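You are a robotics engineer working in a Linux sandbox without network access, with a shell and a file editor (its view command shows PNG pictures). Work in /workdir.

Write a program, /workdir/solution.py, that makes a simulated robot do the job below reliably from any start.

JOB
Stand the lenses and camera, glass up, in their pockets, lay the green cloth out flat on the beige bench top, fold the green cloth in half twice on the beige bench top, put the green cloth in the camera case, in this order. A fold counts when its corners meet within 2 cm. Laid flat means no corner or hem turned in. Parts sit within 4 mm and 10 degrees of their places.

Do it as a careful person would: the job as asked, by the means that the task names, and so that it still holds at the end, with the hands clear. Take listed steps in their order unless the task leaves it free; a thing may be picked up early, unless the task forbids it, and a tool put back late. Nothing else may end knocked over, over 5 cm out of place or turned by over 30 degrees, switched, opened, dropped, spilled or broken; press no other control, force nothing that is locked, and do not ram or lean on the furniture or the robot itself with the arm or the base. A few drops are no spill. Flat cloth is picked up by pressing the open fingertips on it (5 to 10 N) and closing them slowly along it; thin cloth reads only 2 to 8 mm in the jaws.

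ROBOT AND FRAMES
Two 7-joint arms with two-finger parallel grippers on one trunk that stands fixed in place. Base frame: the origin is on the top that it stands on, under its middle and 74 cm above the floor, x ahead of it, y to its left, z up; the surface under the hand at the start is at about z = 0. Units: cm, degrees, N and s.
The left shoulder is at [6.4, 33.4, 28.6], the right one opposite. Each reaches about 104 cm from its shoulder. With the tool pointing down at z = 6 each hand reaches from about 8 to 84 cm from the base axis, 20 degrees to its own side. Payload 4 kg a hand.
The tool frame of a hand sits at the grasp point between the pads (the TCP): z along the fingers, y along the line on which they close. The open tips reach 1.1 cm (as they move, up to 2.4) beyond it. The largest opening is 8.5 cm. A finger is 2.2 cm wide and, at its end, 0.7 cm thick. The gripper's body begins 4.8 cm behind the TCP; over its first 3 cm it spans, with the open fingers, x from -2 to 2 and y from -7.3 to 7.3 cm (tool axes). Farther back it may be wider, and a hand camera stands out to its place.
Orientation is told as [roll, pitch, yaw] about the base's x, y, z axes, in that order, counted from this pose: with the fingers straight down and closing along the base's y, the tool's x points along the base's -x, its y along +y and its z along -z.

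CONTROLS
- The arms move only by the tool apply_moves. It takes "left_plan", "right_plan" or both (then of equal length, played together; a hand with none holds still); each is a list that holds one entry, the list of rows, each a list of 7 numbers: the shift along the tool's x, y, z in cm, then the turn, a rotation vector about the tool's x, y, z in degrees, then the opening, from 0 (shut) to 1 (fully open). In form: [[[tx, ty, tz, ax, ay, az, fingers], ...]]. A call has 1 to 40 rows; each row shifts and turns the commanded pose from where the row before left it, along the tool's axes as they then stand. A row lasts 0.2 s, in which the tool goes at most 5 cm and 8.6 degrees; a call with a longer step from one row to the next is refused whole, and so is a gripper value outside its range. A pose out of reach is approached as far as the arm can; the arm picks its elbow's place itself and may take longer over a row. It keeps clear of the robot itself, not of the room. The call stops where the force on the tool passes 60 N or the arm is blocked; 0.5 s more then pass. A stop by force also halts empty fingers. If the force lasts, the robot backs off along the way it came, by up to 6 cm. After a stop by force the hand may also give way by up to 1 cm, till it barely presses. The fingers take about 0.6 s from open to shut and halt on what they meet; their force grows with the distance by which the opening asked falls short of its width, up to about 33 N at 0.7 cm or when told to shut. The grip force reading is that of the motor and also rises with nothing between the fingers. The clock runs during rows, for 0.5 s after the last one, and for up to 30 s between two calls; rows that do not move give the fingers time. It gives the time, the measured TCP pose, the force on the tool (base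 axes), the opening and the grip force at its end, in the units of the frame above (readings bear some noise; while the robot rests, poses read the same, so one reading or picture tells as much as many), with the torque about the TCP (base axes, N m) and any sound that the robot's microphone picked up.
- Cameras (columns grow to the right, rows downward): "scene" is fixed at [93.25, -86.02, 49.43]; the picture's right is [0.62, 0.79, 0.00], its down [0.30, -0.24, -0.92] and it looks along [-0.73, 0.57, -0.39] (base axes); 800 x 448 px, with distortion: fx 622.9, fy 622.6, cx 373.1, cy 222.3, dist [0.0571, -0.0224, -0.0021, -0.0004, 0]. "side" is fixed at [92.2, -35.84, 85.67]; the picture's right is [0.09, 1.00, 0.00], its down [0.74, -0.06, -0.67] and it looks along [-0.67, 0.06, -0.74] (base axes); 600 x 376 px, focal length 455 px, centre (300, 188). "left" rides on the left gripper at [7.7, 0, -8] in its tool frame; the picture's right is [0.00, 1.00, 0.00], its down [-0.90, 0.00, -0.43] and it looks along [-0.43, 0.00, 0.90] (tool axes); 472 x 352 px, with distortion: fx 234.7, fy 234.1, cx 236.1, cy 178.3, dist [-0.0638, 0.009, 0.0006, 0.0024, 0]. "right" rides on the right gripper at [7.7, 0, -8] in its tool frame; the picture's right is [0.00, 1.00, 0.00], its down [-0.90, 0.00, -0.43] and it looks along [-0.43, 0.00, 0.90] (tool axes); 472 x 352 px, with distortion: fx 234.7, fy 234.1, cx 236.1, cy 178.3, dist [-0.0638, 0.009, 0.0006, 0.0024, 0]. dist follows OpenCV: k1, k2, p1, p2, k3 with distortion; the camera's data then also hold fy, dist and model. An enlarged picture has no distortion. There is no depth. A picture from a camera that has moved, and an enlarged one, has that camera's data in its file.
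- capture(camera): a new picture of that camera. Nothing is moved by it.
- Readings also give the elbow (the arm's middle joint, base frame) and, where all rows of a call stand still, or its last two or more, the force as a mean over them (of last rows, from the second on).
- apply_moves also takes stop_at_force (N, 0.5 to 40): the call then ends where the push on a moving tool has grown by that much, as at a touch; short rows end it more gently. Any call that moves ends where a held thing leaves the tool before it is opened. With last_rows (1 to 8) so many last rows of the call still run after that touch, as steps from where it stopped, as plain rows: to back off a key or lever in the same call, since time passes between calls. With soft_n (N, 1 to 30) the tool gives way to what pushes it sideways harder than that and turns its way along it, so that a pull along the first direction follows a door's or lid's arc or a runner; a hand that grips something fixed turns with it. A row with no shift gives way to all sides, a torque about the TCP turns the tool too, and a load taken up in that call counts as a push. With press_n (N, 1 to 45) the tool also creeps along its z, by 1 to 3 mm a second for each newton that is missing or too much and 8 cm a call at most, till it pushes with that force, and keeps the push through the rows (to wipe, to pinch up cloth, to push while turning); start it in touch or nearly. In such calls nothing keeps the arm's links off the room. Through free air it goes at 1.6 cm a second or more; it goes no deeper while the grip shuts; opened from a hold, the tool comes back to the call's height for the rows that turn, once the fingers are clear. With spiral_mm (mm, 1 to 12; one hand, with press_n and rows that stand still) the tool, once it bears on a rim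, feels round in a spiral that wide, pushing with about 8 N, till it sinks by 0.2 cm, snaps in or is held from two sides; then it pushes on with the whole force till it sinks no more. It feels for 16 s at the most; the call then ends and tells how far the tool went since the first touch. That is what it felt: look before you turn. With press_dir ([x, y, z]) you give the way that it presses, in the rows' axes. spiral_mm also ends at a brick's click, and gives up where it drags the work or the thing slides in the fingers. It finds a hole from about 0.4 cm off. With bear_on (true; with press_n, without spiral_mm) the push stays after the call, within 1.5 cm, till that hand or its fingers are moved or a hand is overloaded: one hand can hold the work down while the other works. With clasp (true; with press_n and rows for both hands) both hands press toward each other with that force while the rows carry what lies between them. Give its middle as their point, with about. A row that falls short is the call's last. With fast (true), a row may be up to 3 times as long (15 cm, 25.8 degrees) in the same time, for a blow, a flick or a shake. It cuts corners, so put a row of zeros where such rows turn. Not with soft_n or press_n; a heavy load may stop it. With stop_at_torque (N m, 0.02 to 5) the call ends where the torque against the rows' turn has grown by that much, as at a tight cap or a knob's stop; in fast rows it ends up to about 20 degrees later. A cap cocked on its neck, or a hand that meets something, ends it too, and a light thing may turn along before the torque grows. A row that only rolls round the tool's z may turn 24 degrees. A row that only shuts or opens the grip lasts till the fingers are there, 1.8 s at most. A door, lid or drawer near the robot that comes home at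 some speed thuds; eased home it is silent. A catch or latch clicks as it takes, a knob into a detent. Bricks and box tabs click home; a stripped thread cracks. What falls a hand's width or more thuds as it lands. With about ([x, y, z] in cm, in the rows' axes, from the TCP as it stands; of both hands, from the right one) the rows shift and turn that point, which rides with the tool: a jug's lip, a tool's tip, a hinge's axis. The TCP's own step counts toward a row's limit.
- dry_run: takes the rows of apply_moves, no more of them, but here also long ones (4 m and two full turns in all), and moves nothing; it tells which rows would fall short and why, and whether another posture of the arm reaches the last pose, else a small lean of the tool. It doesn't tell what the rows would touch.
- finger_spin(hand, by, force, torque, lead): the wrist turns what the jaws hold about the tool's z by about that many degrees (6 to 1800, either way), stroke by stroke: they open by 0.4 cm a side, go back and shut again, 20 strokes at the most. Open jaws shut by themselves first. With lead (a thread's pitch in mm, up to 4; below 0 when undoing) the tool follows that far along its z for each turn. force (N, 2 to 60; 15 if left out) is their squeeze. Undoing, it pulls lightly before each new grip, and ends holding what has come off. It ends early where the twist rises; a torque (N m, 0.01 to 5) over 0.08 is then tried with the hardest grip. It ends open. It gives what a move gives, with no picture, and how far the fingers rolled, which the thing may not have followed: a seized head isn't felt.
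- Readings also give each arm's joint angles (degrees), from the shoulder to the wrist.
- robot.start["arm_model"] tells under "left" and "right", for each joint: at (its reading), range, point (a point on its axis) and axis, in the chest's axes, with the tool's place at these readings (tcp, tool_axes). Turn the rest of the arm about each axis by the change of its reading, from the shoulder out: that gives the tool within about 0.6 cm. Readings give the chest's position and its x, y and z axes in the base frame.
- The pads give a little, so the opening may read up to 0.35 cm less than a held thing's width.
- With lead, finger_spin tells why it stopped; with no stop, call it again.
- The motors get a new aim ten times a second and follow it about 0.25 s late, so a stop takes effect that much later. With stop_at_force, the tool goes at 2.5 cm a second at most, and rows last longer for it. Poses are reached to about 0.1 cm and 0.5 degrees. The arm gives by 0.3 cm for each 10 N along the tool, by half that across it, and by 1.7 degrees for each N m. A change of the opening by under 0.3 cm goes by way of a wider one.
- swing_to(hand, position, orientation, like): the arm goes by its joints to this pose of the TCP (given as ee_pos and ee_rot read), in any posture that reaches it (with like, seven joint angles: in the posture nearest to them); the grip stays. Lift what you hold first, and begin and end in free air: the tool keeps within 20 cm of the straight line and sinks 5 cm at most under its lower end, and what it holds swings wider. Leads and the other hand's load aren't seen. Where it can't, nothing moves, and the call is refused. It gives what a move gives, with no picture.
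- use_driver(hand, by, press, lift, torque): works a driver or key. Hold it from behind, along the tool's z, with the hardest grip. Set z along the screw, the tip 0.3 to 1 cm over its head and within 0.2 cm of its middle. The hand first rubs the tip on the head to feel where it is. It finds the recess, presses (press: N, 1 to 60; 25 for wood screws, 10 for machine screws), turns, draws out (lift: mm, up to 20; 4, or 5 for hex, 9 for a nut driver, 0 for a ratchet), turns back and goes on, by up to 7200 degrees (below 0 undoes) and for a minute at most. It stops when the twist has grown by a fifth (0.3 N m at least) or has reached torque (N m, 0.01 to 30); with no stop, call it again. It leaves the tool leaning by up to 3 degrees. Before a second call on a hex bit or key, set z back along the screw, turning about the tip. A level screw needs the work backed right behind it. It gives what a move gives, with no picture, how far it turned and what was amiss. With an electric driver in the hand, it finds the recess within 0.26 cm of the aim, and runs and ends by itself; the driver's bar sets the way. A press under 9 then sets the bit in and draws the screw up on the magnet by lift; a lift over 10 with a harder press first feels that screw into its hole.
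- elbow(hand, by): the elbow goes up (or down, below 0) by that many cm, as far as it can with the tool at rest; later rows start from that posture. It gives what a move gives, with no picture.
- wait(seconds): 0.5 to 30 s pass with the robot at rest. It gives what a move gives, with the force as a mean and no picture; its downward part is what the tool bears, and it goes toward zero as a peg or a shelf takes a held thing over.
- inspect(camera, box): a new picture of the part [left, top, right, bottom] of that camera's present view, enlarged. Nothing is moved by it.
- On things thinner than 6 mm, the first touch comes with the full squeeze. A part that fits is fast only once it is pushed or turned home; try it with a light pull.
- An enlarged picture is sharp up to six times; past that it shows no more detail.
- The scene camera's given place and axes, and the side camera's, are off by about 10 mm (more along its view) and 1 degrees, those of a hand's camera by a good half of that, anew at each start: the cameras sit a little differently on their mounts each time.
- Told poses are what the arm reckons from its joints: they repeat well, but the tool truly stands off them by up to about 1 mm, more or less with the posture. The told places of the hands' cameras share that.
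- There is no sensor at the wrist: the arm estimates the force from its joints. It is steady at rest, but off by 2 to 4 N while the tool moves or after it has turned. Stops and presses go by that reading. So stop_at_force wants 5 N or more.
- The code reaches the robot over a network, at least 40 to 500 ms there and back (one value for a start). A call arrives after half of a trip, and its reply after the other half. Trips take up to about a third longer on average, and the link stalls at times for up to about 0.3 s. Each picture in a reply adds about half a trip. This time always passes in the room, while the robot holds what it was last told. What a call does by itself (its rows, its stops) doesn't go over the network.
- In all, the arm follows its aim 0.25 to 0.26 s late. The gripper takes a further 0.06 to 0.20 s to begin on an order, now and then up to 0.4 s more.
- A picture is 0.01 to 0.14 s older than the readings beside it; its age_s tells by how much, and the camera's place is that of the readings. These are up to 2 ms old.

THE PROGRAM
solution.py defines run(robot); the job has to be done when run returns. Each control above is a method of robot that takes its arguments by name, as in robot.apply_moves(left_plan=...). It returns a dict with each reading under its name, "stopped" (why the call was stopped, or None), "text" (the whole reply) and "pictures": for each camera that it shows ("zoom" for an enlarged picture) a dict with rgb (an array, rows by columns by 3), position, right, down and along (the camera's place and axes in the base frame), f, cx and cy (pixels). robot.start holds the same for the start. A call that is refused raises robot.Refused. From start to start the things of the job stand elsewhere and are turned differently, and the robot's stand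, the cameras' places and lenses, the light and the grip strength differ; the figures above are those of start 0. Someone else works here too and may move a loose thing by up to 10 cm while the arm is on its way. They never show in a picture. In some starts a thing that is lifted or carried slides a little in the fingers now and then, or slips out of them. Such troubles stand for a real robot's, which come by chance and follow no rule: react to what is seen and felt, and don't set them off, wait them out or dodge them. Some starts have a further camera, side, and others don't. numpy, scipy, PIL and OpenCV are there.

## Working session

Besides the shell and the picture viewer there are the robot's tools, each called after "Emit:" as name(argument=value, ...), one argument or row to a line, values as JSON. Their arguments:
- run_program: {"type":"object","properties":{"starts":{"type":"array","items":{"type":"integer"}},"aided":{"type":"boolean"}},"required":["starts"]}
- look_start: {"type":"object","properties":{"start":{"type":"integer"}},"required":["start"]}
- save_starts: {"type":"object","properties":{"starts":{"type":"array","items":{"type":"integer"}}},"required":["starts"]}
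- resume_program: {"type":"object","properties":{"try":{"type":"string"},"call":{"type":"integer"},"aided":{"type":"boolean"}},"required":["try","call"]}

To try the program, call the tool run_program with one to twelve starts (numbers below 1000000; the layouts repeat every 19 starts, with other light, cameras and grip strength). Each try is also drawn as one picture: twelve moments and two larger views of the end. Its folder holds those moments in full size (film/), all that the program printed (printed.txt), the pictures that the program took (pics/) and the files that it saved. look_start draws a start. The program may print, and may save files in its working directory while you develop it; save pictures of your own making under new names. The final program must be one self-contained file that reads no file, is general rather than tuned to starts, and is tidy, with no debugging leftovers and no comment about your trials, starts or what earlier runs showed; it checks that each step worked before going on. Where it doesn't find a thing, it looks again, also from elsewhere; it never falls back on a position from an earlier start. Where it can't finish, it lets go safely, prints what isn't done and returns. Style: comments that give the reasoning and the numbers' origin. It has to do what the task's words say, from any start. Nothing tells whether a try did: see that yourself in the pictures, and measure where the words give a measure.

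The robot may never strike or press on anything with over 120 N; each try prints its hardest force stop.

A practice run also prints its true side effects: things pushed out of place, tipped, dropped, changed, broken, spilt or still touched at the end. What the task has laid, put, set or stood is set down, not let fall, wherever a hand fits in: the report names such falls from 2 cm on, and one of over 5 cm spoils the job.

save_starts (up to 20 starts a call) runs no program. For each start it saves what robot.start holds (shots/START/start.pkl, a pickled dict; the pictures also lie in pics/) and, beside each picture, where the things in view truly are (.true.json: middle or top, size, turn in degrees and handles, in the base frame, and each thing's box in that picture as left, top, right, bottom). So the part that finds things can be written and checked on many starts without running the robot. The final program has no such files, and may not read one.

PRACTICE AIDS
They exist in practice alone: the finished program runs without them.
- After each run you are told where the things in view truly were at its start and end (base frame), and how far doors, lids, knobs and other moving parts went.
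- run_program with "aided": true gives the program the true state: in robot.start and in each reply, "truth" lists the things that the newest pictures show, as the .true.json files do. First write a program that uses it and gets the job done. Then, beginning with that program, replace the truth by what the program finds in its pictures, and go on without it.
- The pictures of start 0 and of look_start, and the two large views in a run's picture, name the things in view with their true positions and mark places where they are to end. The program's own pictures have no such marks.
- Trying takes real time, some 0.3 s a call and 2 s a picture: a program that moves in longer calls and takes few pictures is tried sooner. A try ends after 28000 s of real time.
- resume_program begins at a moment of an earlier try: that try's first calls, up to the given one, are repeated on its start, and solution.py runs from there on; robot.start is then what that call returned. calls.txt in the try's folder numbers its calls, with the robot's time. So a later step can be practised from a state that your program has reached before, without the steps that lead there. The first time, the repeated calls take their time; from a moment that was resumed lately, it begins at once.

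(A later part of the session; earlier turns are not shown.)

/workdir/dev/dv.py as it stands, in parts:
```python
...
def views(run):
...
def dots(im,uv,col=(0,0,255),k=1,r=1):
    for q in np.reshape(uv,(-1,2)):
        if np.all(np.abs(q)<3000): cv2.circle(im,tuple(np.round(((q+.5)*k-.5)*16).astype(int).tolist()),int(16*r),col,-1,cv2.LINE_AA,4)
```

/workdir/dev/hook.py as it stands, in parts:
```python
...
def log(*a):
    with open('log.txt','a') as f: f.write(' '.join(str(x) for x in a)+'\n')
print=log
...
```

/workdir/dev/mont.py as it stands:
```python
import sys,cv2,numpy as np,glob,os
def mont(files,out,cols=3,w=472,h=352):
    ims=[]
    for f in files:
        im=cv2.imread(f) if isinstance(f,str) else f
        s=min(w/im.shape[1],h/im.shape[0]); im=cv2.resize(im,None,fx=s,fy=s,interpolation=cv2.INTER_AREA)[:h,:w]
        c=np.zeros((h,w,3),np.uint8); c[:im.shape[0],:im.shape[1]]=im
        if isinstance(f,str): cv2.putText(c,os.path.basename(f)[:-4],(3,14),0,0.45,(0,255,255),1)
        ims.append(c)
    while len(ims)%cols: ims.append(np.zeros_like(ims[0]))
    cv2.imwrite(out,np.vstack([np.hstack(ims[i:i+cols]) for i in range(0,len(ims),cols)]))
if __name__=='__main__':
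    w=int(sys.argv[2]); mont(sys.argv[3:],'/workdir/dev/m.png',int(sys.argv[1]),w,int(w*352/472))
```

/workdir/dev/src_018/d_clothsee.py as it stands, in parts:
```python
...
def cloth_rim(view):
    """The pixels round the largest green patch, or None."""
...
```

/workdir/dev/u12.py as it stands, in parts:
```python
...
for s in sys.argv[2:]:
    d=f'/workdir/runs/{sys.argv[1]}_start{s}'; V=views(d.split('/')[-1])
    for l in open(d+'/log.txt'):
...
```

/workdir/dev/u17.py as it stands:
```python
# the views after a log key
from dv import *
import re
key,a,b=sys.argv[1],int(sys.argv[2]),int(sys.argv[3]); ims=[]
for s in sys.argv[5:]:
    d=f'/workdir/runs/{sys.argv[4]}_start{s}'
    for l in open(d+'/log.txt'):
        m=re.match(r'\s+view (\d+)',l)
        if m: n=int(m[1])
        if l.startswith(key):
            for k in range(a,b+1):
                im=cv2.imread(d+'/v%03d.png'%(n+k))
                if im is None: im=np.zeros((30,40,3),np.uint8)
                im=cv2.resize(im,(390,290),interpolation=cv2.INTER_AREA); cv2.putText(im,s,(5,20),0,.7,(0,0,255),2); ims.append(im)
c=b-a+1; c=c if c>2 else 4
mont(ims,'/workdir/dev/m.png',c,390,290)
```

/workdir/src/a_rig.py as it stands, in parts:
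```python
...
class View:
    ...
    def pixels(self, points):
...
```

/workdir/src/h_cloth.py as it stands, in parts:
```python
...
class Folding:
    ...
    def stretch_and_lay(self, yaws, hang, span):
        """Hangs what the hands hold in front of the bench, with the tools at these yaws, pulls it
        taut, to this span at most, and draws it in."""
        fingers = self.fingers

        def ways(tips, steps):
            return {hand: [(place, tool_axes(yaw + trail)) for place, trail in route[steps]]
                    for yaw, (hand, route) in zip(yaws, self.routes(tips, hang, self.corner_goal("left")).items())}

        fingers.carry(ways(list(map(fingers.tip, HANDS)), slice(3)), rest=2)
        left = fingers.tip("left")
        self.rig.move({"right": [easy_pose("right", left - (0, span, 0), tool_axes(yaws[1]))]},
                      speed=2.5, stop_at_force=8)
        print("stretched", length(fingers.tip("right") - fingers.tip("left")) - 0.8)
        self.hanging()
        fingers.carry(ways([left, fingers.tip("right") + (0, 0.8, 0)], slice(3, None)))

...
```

View /workdir/dev/m.png

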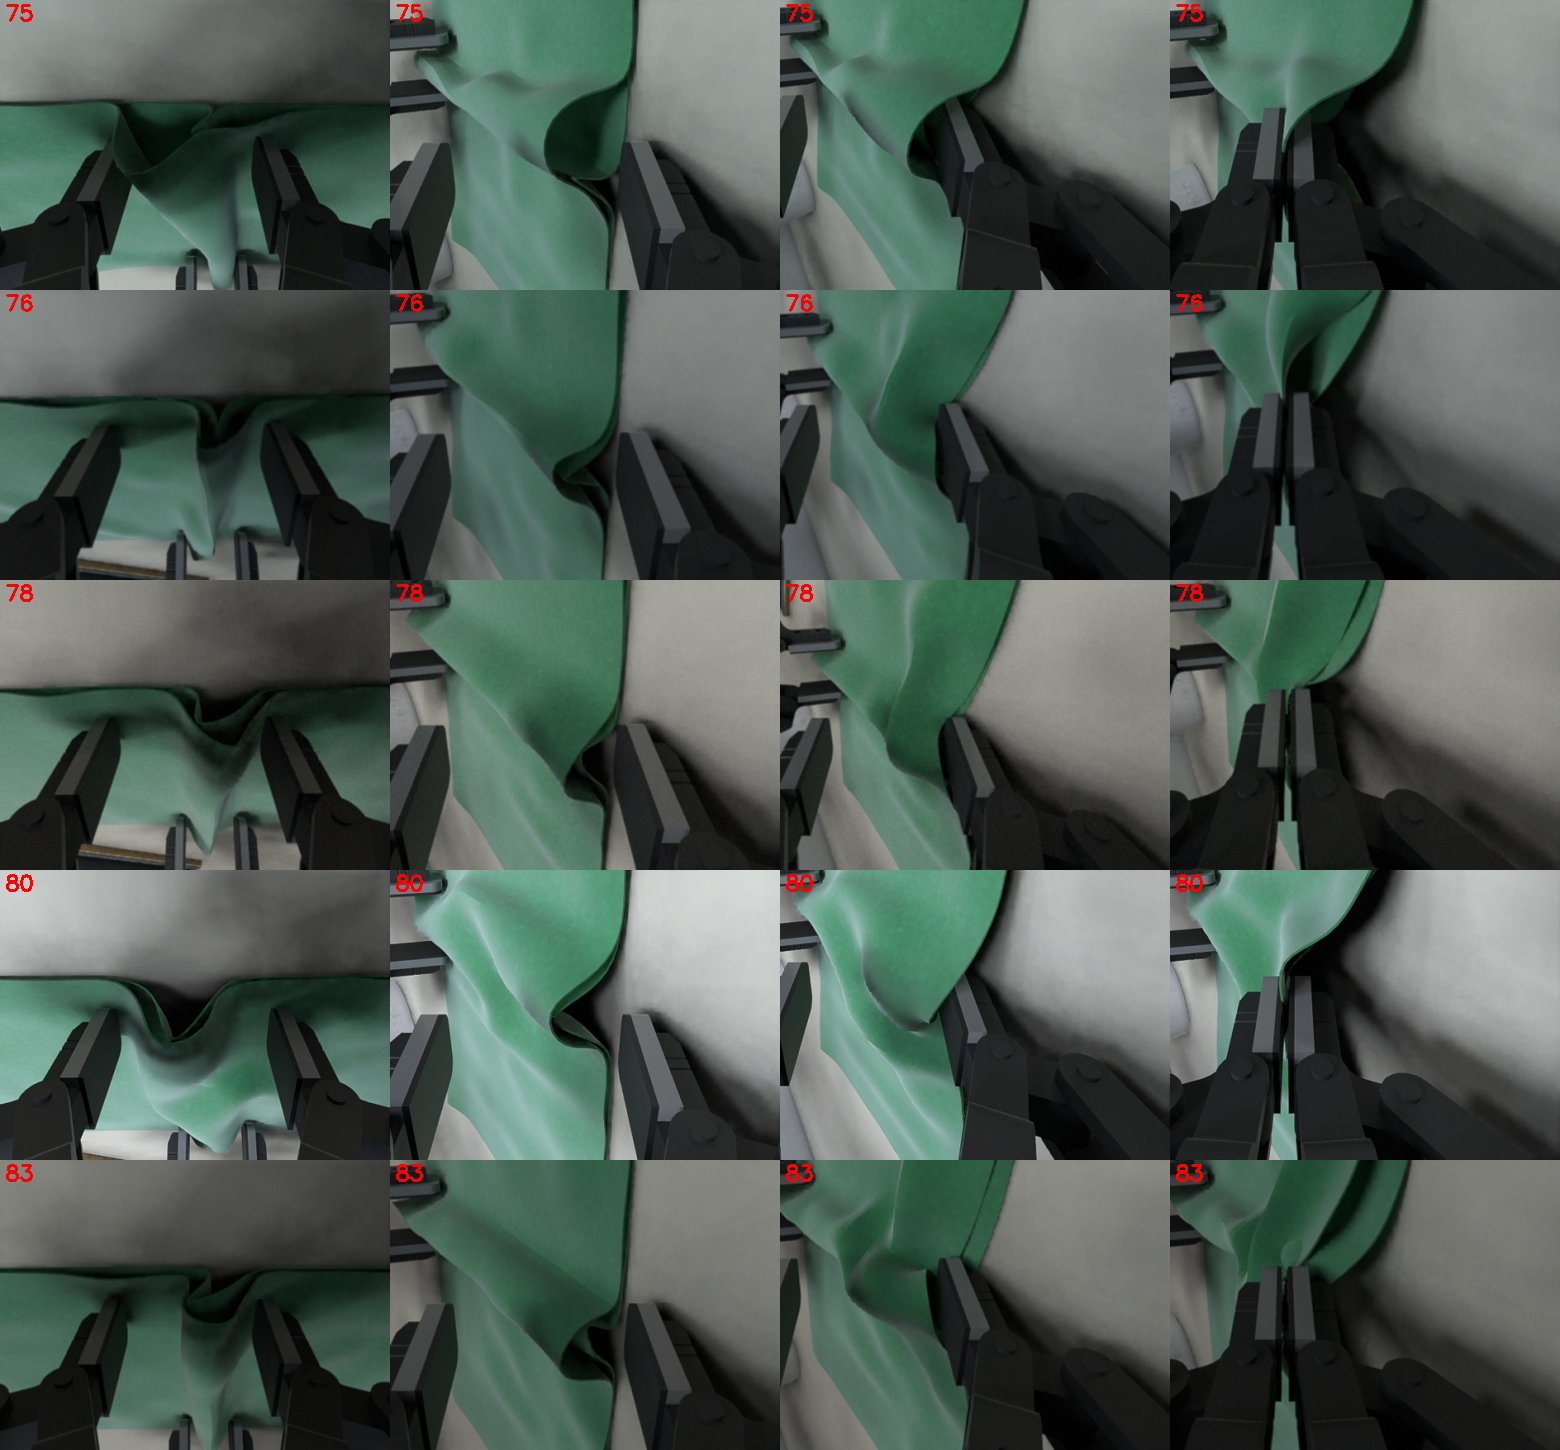

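```bash
cd /workdir/dev; cat > u18.py <<'E'
import sys,glob,re,collections,numpy as np
from numpy import array
Pinch=collections.namedtuple("Pinch","spot way opening at_edge drop route")
R=collections.defaultdict(list)
for run in sys.argv[1:]:
  for d in sorted(glob.glob(f'/workdir/runs/{run}_start*')):
    E={}
    for l in open(d+'/log.txt'):
        if l.startswith('take'):
            i=l.rindex('} '); 
            try: P=eval(l[5:i+1]); L=eval(l[l.index('[',i):])
            except Exception: E={}; continue
            E={}
            for (h,p),(lean,yaw) in zip(P.items(),L):
                w=np.radians(p.way); E[h]=[abs(lean@[np.cos(w),np.sin(w),0]),'']
                R[('2' if len(P)==2 else '1')+h[0]+(' edge ' if p.at_edge else ' ridge ')+'%.1f'%p.opening].append(E[h])
        if l.startswith('pinch') and l.split()[1] in E: w=l.split(); E[w[1]][1]+='+' if float(w[2])>.135 else 'x'
for k in sorted(R): print(k,' '.join('%d%s'%(round(w),f) for w,f in sorted(R[k])))
E
python3 u18.py 016 017 018 019
```

```text
1l edge 3.8 0+ 0xx 0x 0+ 0+ 4+ 8+ 8x 8xx+ 8+ 8+ 8+ 8+ 8+ 8+ 8x 12+ 12+ 12xxxx 12+ 12+ 16+ 16xx+ 16+ 16x 16+ 16x 20+ 20+ 20+ 20xxxx 20+ 20xxxx 20+ 24+ 24xxxx 24x+ 24+ 24xxxx 24x 24+ 28+ 28+ 28+ 32+ 32+ 36+ 36xxxx
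1l edge 4.4 0+ 0+ 0+ 0+ 0+ 0+ 0+ 0+ 0+ 4+ 12+ 12x+ 16+ 16xx+ 16+ 20+ 20x+ 20+ 20x+ 20xx+ 24+ 24+ 28+ 28xxxx 32+
1r edge 3.8 0x 0+ 0+ 0+ 0+ 0xx+ 0+ 0+ 0+ 0x+ 0+ 0+ 0xx+ 0+ 0x 0x+ 0+ 0+ 0+ 0+ 0x+ 0+ 0x+ 0+ 0+ 0+ 0xx+
1r edge 4.4 0+ 0+ 0+ 0+ 0+ 0+ 0+ 0+ 0+ 0+ 0+ 0+ 0+ 0+ 0+ 0+ 0+ 0+ 0+ 0+ 0+ 0+ 0+ 0+ 0+ 0+ 0+ 0+ 0+ 0+ 0+ 0+ 0+ 0+ 0+ 0+ 0+ 0+ 0+ 0+ 0+ 0+ 0+ 0+ 0+ 0+ 0+ 0+ 0+ 0+ 0+ 0+ 0+ 0+ 0+ 0+ 0+ 4+ 4+ 4+ 12+ 12+ 16+ 32x+
1r ridge 3.2 0+ 0+ 0+ 0+ 0+ 0+ 0+ 0+ 0+ 0+ 0+ 0+ 0+ 0+ 0+ 0+ 0+ 0+ 0+ 0+ 0+ 0+ 0+ 0x 0x 0x+ 0x+ 0xx 0xxxx 4+ 4+ 8+
1r ridge 5.0 0+ 4+
2l edge 3.4 4++++ 8+ 12+ 12+ 12+ 16+ 16+ 16+ 16+ 16+
2l edge 3.6 0+ 0+ 0xxxx 0x+ 0x+ 0+ 0x+ 4+ 4+ 4xx+ 4+ 4+ 4+ 4+ 8+ 8+ 8+ 8xx+ 8+ 8x+ 12+ 12x+ 16x 16+ 16x+ 20+ 20+ 24x+ 24+ 24+ 28+
2l edge 3.9 12+ 12+ 12+ 16+ 16+ 16+ 16+
2l edge 4.2 12++ 12+ 12+ 12+
2l edge 4.8 16+ 16+
2l ridge 3.5 0+ 0+ 0+ 0+ 0+ 0+ 0+ 0+ 0+ 0+ 0+ 0+ 0+ 0+ 0+ 0+ 0+ 0+ 0+ 0+ 0+ 0+ 0+ 0+ 0+ 0+ 0+ 0+ 0+ 0+
2l ridge 6.0 16+ 20+ 20+ 20+ 20+ 20+ 20+ 20+ 20+ 20+ 20+ 20+
2l ridge 6.5 12+ 12+ 12+ 12+ 20+ 20+ 20++ 20+ 20+ 20+ 20+ 20++ 20+ 20+ 20+ 20+ 20+ 20+
2r edge 3.4 20++++ 20++++ 20+ 20+++ 20+ 24++++ 24++++ 24++++ 28+ 28++++
2r edge 3.6 0+ 0+ 0+ 0+ 0+ 0+ 0x+ 0xx+ 0+ 0x+ 0+ 0xx+ 0+ 0+ 0+ 0+ 0+ 0+ 0+ 0+ 0+ 0+ 0+ 0+ 0x 0+ 0+ 0x+ 0+ 0+ 0+
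2r edge 3.9 20++++ 20+ 20++++ 20+ 24++++ 24++++ 24++++
2r edge 4.2 24+ 24+ 24+ 24+
2r edge 4.8 20+ 20+
2r ridge 3.5 0+ 0+ 0+ 0+ 0+ 0+ 0+ 0+ 0+ 0+ 0+ 0+ 0+ 0+ 0+ 0+ 0+ 0+ 0+ 0+ 0+ 0+ 0+ 0+ 0+ 0+ 0+ 0+ 0+ 0+
2r ridge 6.5 20+ 20+ 20+ 20+ 20+ 20+ 20+ 20+ 20+ 20+ 20+ 20+ 20+ 20+ 24+ 24+ 24+ 24+
2r ridge 8.3 16+ 16+ 20+ 20+ 20+ 20+ 20+ 20+ 20+ 20x 20+ 20+
```

```bash
cd /workdir/dev && python3 u14.py 018 quarter | awk 'NR%5!=4' | cut -c1-120; python3 u15.py 019 | sort -k2,2 -s | cut -c1-175
```

```text
63 halve top-bottom L [ 0.4 -0.1] R [ 0.3  0.4] {'r': '0.28', 'l': '0.4'}
      pinch len [ 14.4  14.8  14.5  14.8] along [ 1.8  1.9  2.7  2.9]
      hang  len [ 14.8  16.2  14.6  14.8] along [ 1.7  1.1  2.2  2.6]
      laid  len [ 17.7  18.8  16.3  16.7] along [-1.8 -2.5 -0.7 -0.3] -> 3.2
63 halve top-bottom L [ 0.1 -0.2] R [-0.2 -0.1] {'r': '0.28', 'l': '0.28'}
      pinch len [ 14.6  14.8  16.0  15.8] along [ 1.8  1.8  0.1 -0.0]
      hang  len [ 14.8  15.1  17.3  14.8] along [ 2.3  1.4 -3.5 -2.1]
      laid  len [ 16.2  16.4  18.3  15.3] along [ 0.9  0.6 -2.0  0.3] -> 3.7
64 halve top-bottom L [ 1.1 -0.2] R [ 0.8  0.1] {'r': '0.31', 'l': '0.28'}
      pinch len [ 14.3  15.8  13.8  14.3] along [ 1.7  1.9  2.3  2.6]
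      hang  len [ 13.4  14.9  14.8  15.1] along [ 2.3  3.3  2.2  2.7]
      laid  len [ 17.3  18.4  16.5  16.8] along [-0.9 -0.4 -0.3 -0.0] -> 2.1
65 halve top-bottom L [ 1.7 -0.8] R [-0.6 -0.0] {'r': '0.29', 'l': '0.43'}
      pinch len [ 12.7  14.4  14.8  14.0] along [ 2.0  2.8  2.4  2.5]
      hang  len [ 13.0  14.9  14.7  14.0] along [ 1.8  2.8  2.4  2.7]
      laid  len [ 16.4  17.7  17.2  16.4] along [-1.5 -0.3 -0.3 -0.3] -> 1.8
66 halve top-bottom L [ 0.0 -0.1] R [-0.4  0.4] {'r': '0.27', 'l': '0.27'}
      pinch len [ 14.5  14.5  14.8  14.1] along [ 2.8  2.8  2.2  2.7]
      hang  len [ 14.5  14.9  15.1  13.8] along [ 3.2  2.8  2.4  3.3]
      laid  len [ 17.7  17.9  17.9  16.5] along [-0.4 -0.4 -1.2 -0.2] -> 1.7
66 halve top-bottom L [ 0.5 -0.4] R [ 0.2  0.2] {'r': '0.27', 'l': '0.27'}
      pinch len [ 14.6  15.4  14.4  14.7] along [ 1.7  1.9  2.3  2.6]
      hang  len [ 14.9  16.5  14.4  14.6] along [ 1.6  1.3  2.2  2.8]
      laid  len [ 17.9  19.3  16.5  16.6] along [-0.9 -1.3  0.1  0.3] -> 3.1
67 halve top-bottom L [ 0.7 -0.7] R [-1.3  0.4] {'r': '0.27', 'l': '0.27'}
      pinch len [ 13.6  14.2  14.9  13.5] along [ 2.5  3.2  2.3  2.6]
      hang  len [ 14.0  15.2  16.3  14.0] along [ 2.4  1.8  0.8  1.9]
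      laid  len [ 16.9  17.9  18.2  16.6] along [-0.7 -0.3 -1.7 -0.8] -> 2.2
67 halve top-bottom L [-0.7 -0.3] R [-1.1  0.6] {'r': '0.27', 'l': '0.27'}
      pinch len [ 14.7  13.9  13.9  12.8] along [ 2.2  2.5  3.3  3.6]
      hang  len [ 14.8  14.7  16.5  14.2] along [ 2.3  1.7 -2.2  1.3]
      laid  len [ 17.5  17.4  18.9  15.8] along [-0.6 -0.8 -2.4 -0.1] -> 3.9
68 halve top-bottom L [ 0.2  0.3] R [ 0.2  0.1] {'r': '0.25', 'l': '0.29'}
      pinch len [ 14.4  14.5  14.3  14.5] along [ 3.0  2.8  2.7  2.7]
      hang  len [ 14.4  16.4  14.7  14.8] along [ 2.7  1.4  2.2  2.8]
      laid  len [ 18.0  19.0  16.6  16.7] along [-0.3 -1.3  0.0  0.2] -> 2.8
68 halve top-bottom L [-1.1 -0.1] R [-1.1  0.1] {'r': '0.29', 'l': '0.25'}
      pinch len [ 14.3  13.9  15.2  14.1] along [ 2.1  2.3  2.1  2.2]
      hang  len [ 14.7  14.4  16.5  14.4] along [ 2.4  2.1  1.2  2.2]
      laid  len [ 17.4  17.4  18.4  16.6] along [-0.8 -0.8 -1.6 -0.8] -> 2.0
69 halve top-bottom L [-0.4  0.1] R [-1.4  0.0] {'r': '0.28', 'l': '0.28'}
      pinch len [ 14.9  14.9  15.4  13.9] along [ 2.4  2.3  1.8  1.8]
      hang  len [ 15.0  15.2  16.4  14.0] along [ 2.4  1.6  0.3  1.5]
      laid  len [ 17.8  17.8  18.0  16.3] along [-0.5 -0.6 -2.1 -1.1] -> 2.0
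70 halve top-bottom L [ 0.5 -0.3] R [ 0.7  0.3] {'r': '0.29', 'l': '0.29'}
      pinch len [ 14.1  15.1  14.0  14.7] along [ 2.1  2.2  2.3  2.6]
      hang  len [ 14.4  16.3  14.3  15.0] along [ 1.6  1.2  1.9  2.6]
      laid  len [ 17.4  19.1  16.1  16.8] along [-1.1 -1.8 -0.2  0.2] -> 3.4
70 halve top-bottom L [ 1.3 -1.0] R [-0.3 -0.0] {'r': '0.35', 'l': '0.35'}
      pinch len [ 13.4  14.7  14.4  14.0] along [ 0.6  1.7  1.6  1.5]
      hang  len [ 13.4  15.0  14.9  14.2] along [ 0.9  1.9  0.8  1.0]
      laid  len [ 16.4  17.4  16.5  15.8] along [-1.7 -0.4 -0.7 -0.5] -> 1.9
71 halve top-bottom L [ 0.4 -0.3] R [-1.5 -0.0] {'r': '0.25', 'l': '0.28'}
      pinch len [ 13.9  14.7  15.6  13.7] along [ 2.1  2.2  1.8  2.1]
      hang  len [ 14.5  15.1  16.6  14.1] along [ 2.7  2.1  1.0  1.6]
      laid  len [ 17.1  17.7  18.6  16.8] along [-0.4 -0.5 -1.8 -1.0] -> 2.4
71 halve top-bottom L [-0.6 -0.3] R [-1.8 -0.2] {'r': '0.28', 'l': '0.28'}
      pinch len [ 14.6  14.2  15.7  13.6] along [ 2.0  2.2  2.0  1.8]
      hang  len [ 14.8  14.9  16.7  14.3] along [ 2.4  1.8  1.0  1.3]
      laid  len [ 17.4  17.3  18.6  16.7] along [-0.4 -0.4 -1.5 -0.8] -> 2.0
72 halve top-bottom L [ 0.1 -0.2] R [ 0.0  0.0] {'r': '0.28', 'l': '0.28'}
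      pinch len [ 14.6  15.0  14.4  14.3] along [ 2.0  1.9  2.1  2.3]
      hang  len [ 15.1  16.4  14.4  14.4] along [ 1.6  0.7  1.5  2.3]
      laid  len [ 17.9  18.9  15.9  16.3] along [-1.1 -1.8 -0.4  0.2] -> 3.4
73 halve top-bottom L [-0.1 -0.2] R [-0.2  0.4] {'r': '0.28', 'l': '0.28'}
      pinch len [ 14.7  14.6  14.4  13.5] along [ 2.3  2.5  2.1  2.6]
      hang  len [ 14.6  14.8  15.9  14.6] along [ 2.6  2.8  0.8  2.3]
      laid  len [ 17.7  17.7  18.4  17.0] along [-0.4 -0.3 -2.2 -0.5] -> 2.2
73 halve top-bottom L [ 0.1 -1.1] R [-0.6  1.6] {'r': '0.28', 'l': '0.25'}
      pinch len [ 14.4  14.6  15.1  14.1] along [ 1.4  2.5  1.3  2.8]
      hang  len [ 15.0  15.3  15.0  14.1] along [ 0.6  1.2  1.0  2.9]
      laid  len [ 17.6  17.8  17.2  16.0] along [-2.0 -1.1 -1.6  0.2] -> 3.1
62 lay shear [-0.9 -0.5] pinchoff [-0.2  0.2]  | F-N L [-0.3 -0.3] R [-1.6  0.3] 1.7 sides [ 35.5  18.1  35.9  18.0]
65 lay shear [ 0.2  0.7] pinchoff [ 0.1 -0.1]  | F-N L [ 0.3  0.0] R [ 0.2  0.3] 0.4 sides [ 35.6  18.1  36.0  17.6]
74 lay shear [-1.5 -0.8] pinchoff [-0.4  0.4]  | F-N L [-0.2 -0.3] R [-2.3 -0.6] 2.6 sides [ 35.4  18.0  36.5  17.7]
75 lay shear [-1.1 -0.4] pinchoff [-0.2  0.2]  | F-N L [-0.4 -0.2] R [-2.1 -0.1] 2.3 sides [ 35.6  17.6  36.2  17.6]
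76 lay shear [-0.4  0.1] pinchoff [-0.1  0.0]  | F-N L [-0.0 -0.2] R [-1.4 -0.4] 1.7 sides [ 35.6  18.0  36.3  17.6]
78 lay shear [-0.3  1.0] pinchoff [ 0.1 -0.1]  | F-N L [ 1.5 -0.9] R [ 0.4 -0.2] 1.7 sides [ 35.7  17.7  36.0  17.7]
80 lay shear [-0.4  0.3] pinchoff [-0.0  0.1]  | F-N L [-0.3 -0.0] R [-1.7 -0.3] 1.8 sides [ 35.5  18.0  36.2  17.7]
82 lay shear [-1.1 -0.3] pinchoff [-0.2  0.3]  | F-N L [ 0.4  2.4] R [-1.4 -0.4] 2.6 sides [ 36.2  17.9  36.0  18.0]
83 lay shear [-0.2 -0.1] pinchoff [-0.1  0.1]  | F-N L [ 1.3 -0.4] R [ 0.2  0.2] 1.4 sides [ 35.8  17.7  35.9  17.6]
77 sha shear [ 0.0  1.3] pinchoff [ 0.2 -0.2]  | F-N L [ 0.3 -0.3] R [-0.1  0.4] 0.4 sides [ 35.5  18.0  36.0  16.0]
79 sha shear [ 0.4  0.9] pinchoff [ 0.3 -0.1]  | F-N L [ 0.2  0.2] R [ 1.0  0.8] 1.3 sides [ 35.7  17.9  36.3  17.9]
85 sha shear [ 0.1  0.2] pinchoff [ 0.0  0.0]  | F-N L [ 0.6 -0.1] R [ 0.6  0.4] 0.7 sides [ 35.4  18.0  35.9  17.8]
```

```bash
cd /workdir/dev && cat > u19.py <<'E'
# crops of each SURVEY view of the given starts
from dv import *
import re
ims=[]; keys=sys.argv[2].split(',')
for s in sys.argv[3:]:
    d=f'/workdir/runs/{sys.argv[1]}_start{s}'; V=views(d.split('/')[-1])
    for l in open(d+'/log.txt'):
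        m=re.match(r'\s+view (\d+)',l)
        if m: n=int(m[1])
        if l.startswith('CLOTH'): k=np.array(eval(l[6:l.index(']]')+2])); op=l.split(']]')[1].split()[1]
        if l.startswith('SURVEY') and l.split()[1][:3] in keys:
            v=V[n]; im=v.rgb[:,:,::-1].copy(); r=cloth_rim(v); lo,hi=r.min(0),r.max(0); h=(hi-lo).max()/2+8; c=(lo+hi)/2; S=310/(2*h)
            im=cv2.warpAffine(im,np.array([[S,0,155-S*c[0]],[0,S,155-S*c[1]]]),(310,310),flags=cv2.INTER_CUBIC)
            im=np.clip(im*(150/np.median(im[130:180,130:180,1])),0,255).astype(np.uint8)
            dots(im,(v.pixels(k)-c)*S+155,(0,0,255),r=2)
            w=l.split(); cv2.putText(im,f'{s} {w[1][:4]}>{w[3]} {op}',(70,160),0,.6,(0,0,0),2); ims.append(im)
mont(ims,'/workdir/dev/m.png',5,310,310)
E
python3 u19.py 019 sha,lay,hal 74 75 76 78 80 82
```

```text
(no output)
```

View /workdir/dev/m.png

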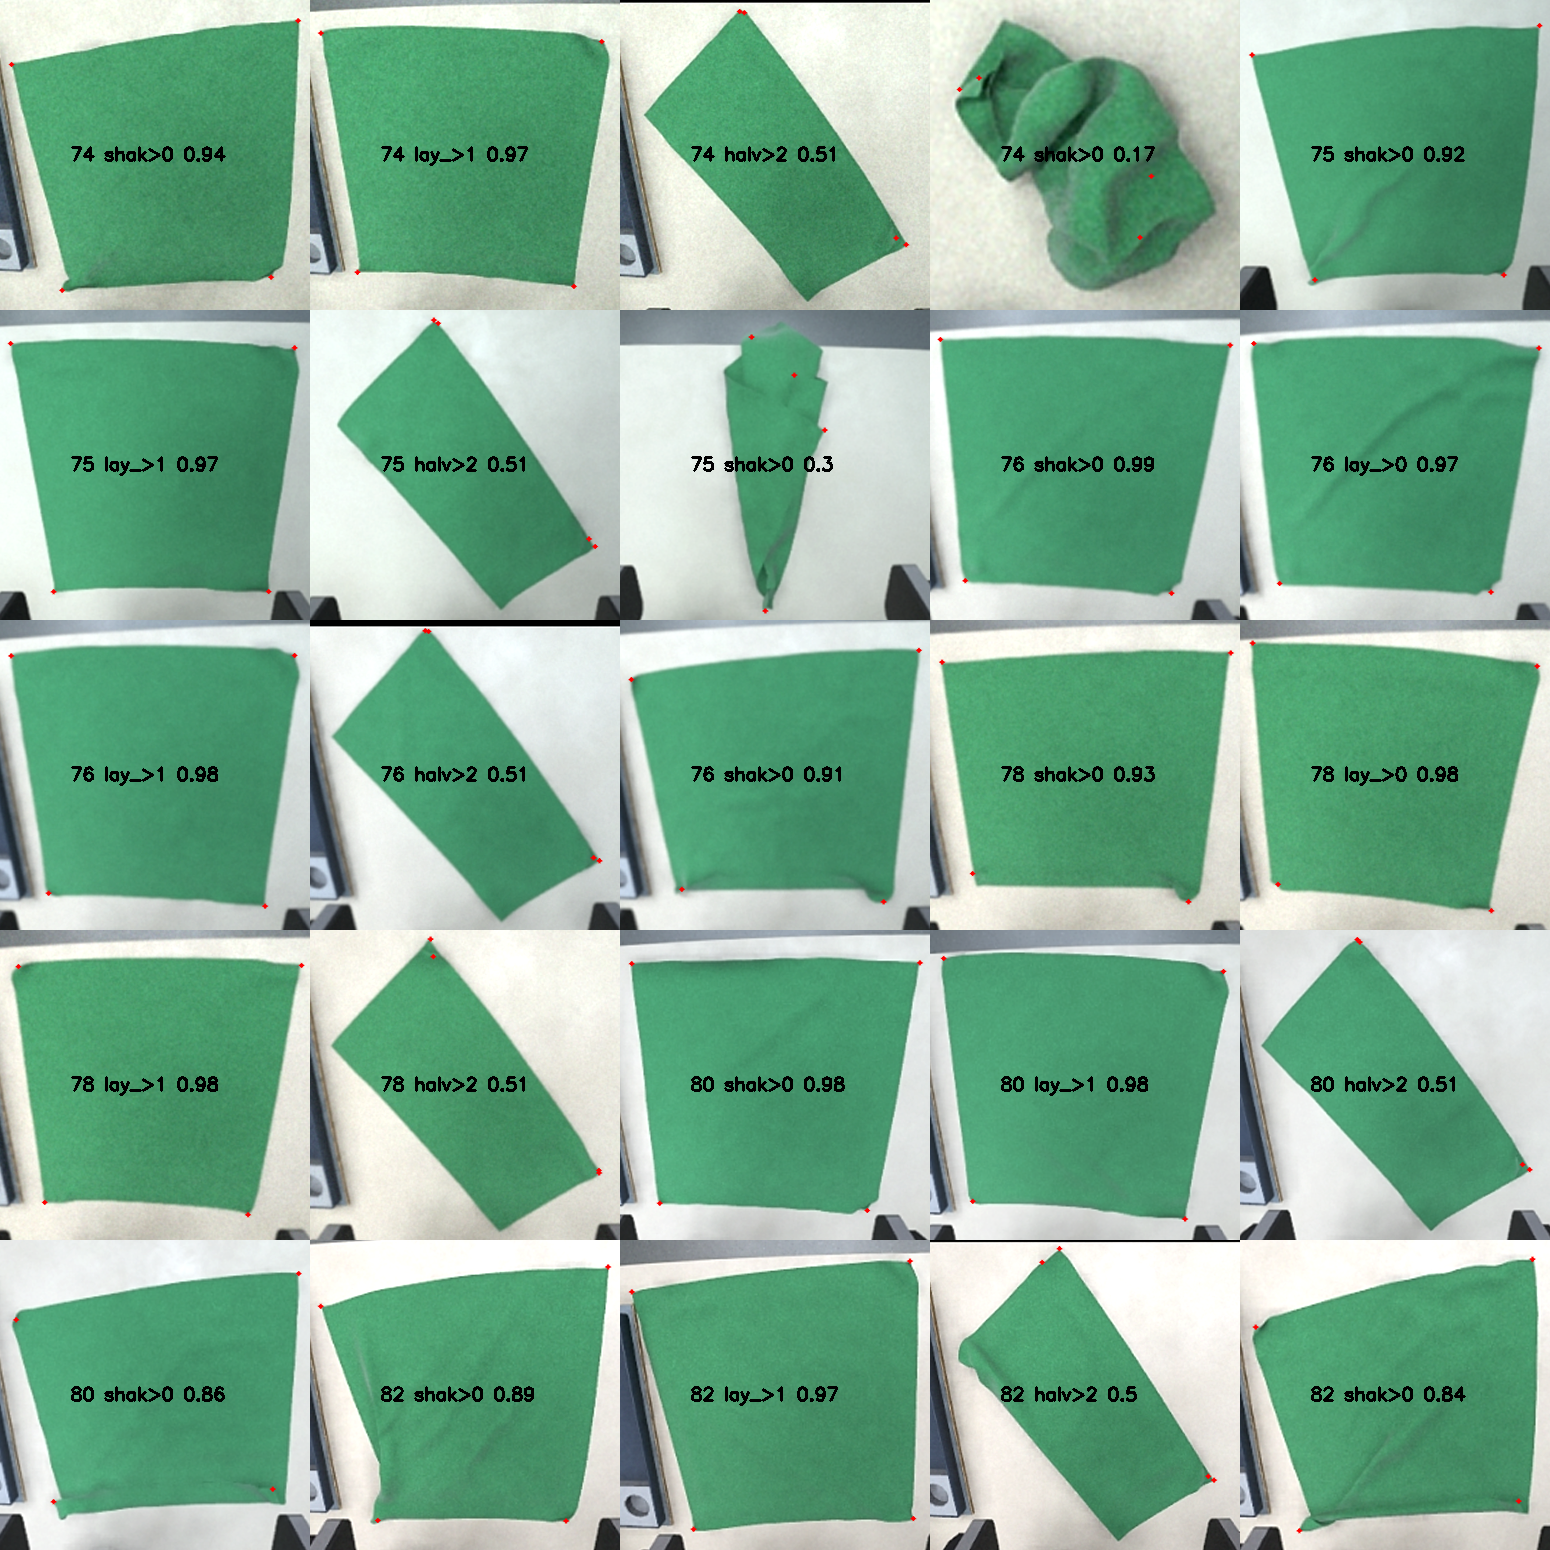

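```bash
cd /workdir/dev && python3 u8.py 019 | grep flat | cut -c1-110; python3 u17.py "SURVEY quarter" 1 3 019 75 76 78 80 83
```

```text
62 flat off [ 0.4 -0.3  0.7  0.1  0.2  0.4 -0.2  0.1] z [ 1.0  0.1  0.1  0.8] sides [ 34.7  35.5  35.1  35.8] 
65 flat off [ 0.7  0.2  0.7  0.9 -0.2  0.2  0.1  0.1] z [ 0.5  0.8  0.3  0.1] sides [ 35.0  35.8  35.5  35.7] 
74 flat off [ 0.9 -0.2  0.8  0.3 -0.6  1.5 -0.5 -0.2] z [ 1.6  1.4  0.8  0.5] sides [ 34.9  35.3  35.6  35.7] 
75 flat off [ 0.7 -0.1  1.3  0.3  0.0  1.3 -0.1 -0.1] z [ 1.1  1.9  0.9  0.7] sides [ 34.8  35.1  35.5  35.9] 
76 flat off [ 1.3 -1.0  0.9  0.0 -0.6  1.2 -0.2 -0.2] z [ 1.4  1.2  0.9  0.1] sides [ 35.3  35.7  35.9  35.6] 
77 flat off [ 0.2 -0.2  0.5  0.3  0.1  0.4 -0.5 -0.1] z [ 0.1  0.7  0.1  0.1] sides [ 34.4  35.2  35.7  35.4] 
78 flat off [ 0.3 -0.1  0.3  1.1 -0.1 -0.2 -0.4 -0.9] z [ 0.2  1.2  0.1  0.1] sides [ 34.4  35.3  35.7  35.8] 
79 flat off [ 0.7  0.0  0.8  1.4  0.0  0.1  0.1 -0.1] z [ 0.9  0.6  0.1  0.1] sides [ 34.8  35.6  35.4  35.8] 
80 flat off [ 1.0 -1.0  0.7  0.3 -0.5  1.4 -0.3 -0.4] z [ 0.8  1.3  0.8  0.1] sides [ 35.1  35.1  35.8  35.9] 
82 flat off [ 1.2 -0.1  0.9 -0.1 -0.4  1.1 -0.1 -0.4] z [ 1.1  0.3  0.9  0.7] sides [ 34.7  35.7  35.5  36.1] 
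83 flat off [-0.4  0.1  1.0  0.8  0.1  0.0 -0.5 -0.9] z [ 0.1  0.4  0.2  0.1] sides [ 35.4  35.6  35.5  34.8] 
85 flat off [ 0.1  0.3  1.0  1.0  0.0  0.1  0.1  0.1] z [ 0.8  0.6  0.1  0.1] sides [ 35.1  36.0  35.3  34.3] 
```

View /workdir/dev/m.png

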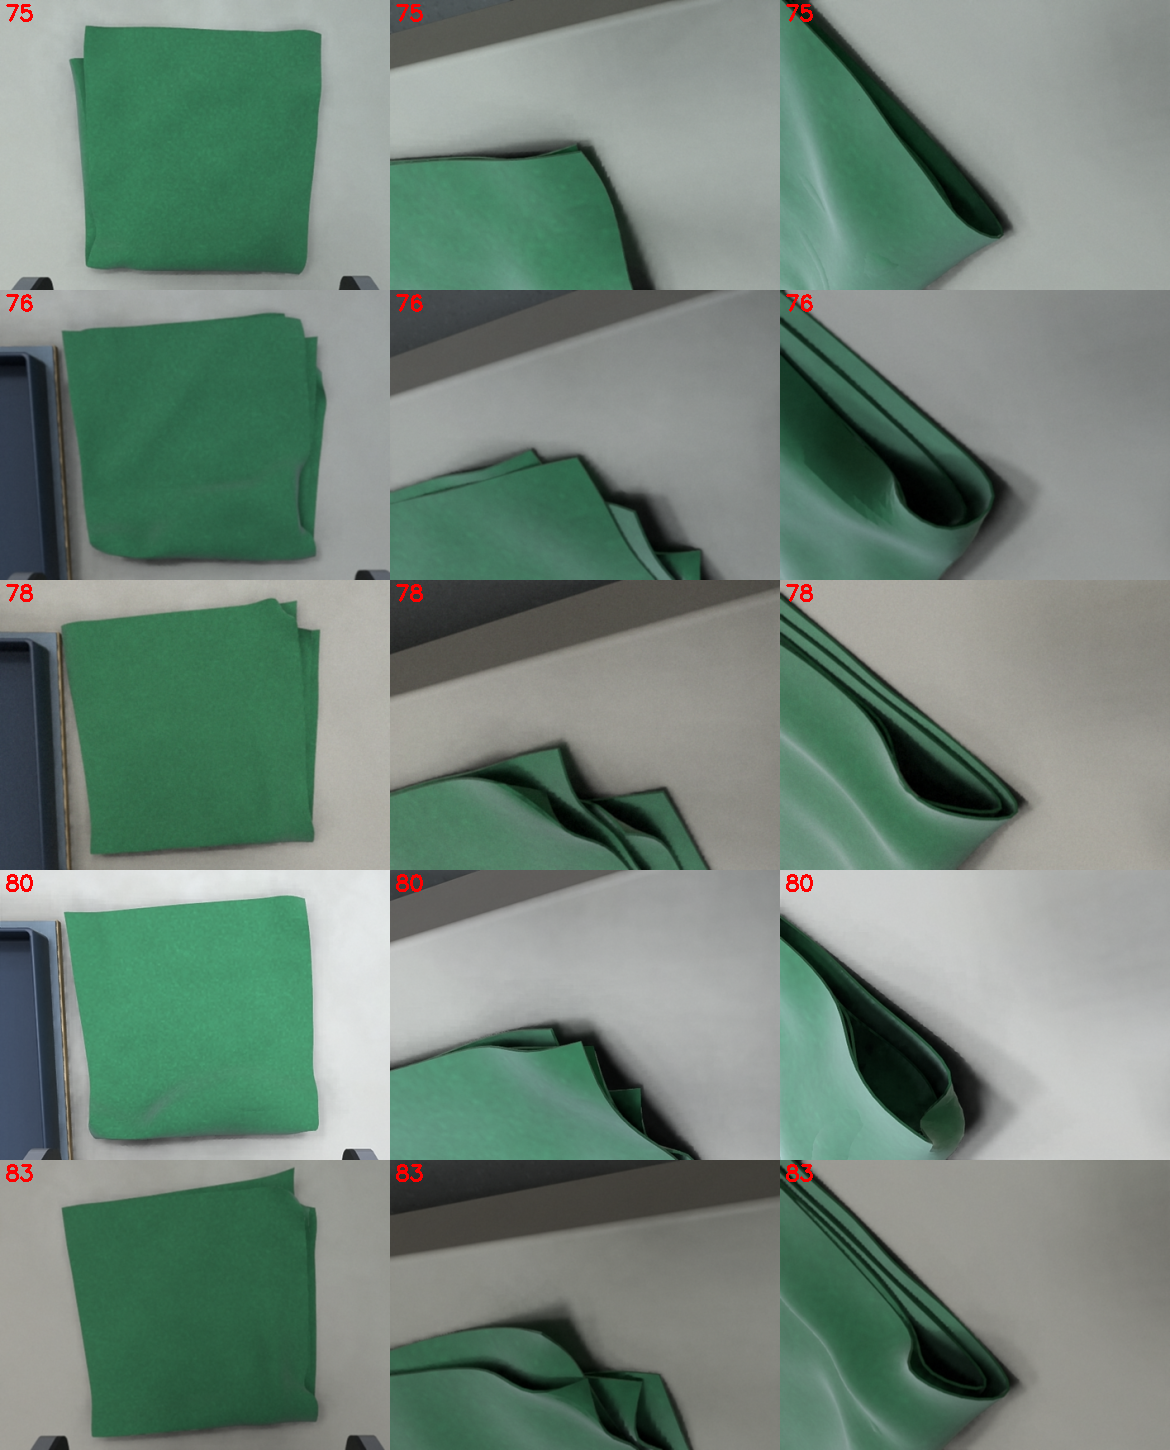

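```bash
cd /workdir/dev && cat > u20.py <<'E'
from dv import *
import re,glob
ims=[]
for run in sys.argv[2:]:
  for d in sorted(glob.glob(f'/workdir/runs/{run}_start*')):
    V=None; s=d.split('start')[1]; st=0
    for l in open(d+'/log.txt'):
        m=re.match(r'\s+view (\d+)',l)
        if m: n=int(m[1])
        if l.startswith('stretched'): st=float(l.split()[1])
        if l.startswith('CLOTH'): k=np.array(eval(l[6:l.index(']]')+2])); op=l.split(']]')[1].split()[1]
        if l.startswith('SURVEY '+sys.argv[1]) and float(op)>.7:
            V=V or views(d.split('/')[-1])
            v=V[n]; im=v.rgb[:,:,::-1].copy(); r=cloth_rim(v); r=r[r[:,1]>r[:,1].max()-.4*np.ptp(r[:,1])]; lo,hi=r.min(0),r.max(0); h=(hi-lo)[0]/2+6; c=(lo+hi)/2; S=390/(2*h)
            im=cv2.warpAffine(im,np.array([[S,0,195-S*c[0]],[0,S,80-S*c[1]]]),(390,170),flags=cv2.INTER_CUBIC)
            im=np.clip((im*(150/np.median(im[30:80,150:240,1]))-150)*1.8+170,0,255).astype(np.uint8)
            dots(im,(v.pixels(k)-c)*S+(195,80),(0,0,255),r=2); q=k[np.argsort(k[:,0])[:2]]; q=q[np.argsort(-q[:,1])]
            w=l.split(); cv2.putText(im,f'{s}>{w[3]} {op} s{st:.1f} z{q[0,2]} {q[1,2]}',(60,30),0,.55,(0,0,0),2); ims.append(im)
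mont(ims[:40],'/workdir/dev/m.png',4,390,170)
E
python3 u20.py sha 019 018
```

```text
(no output)
```

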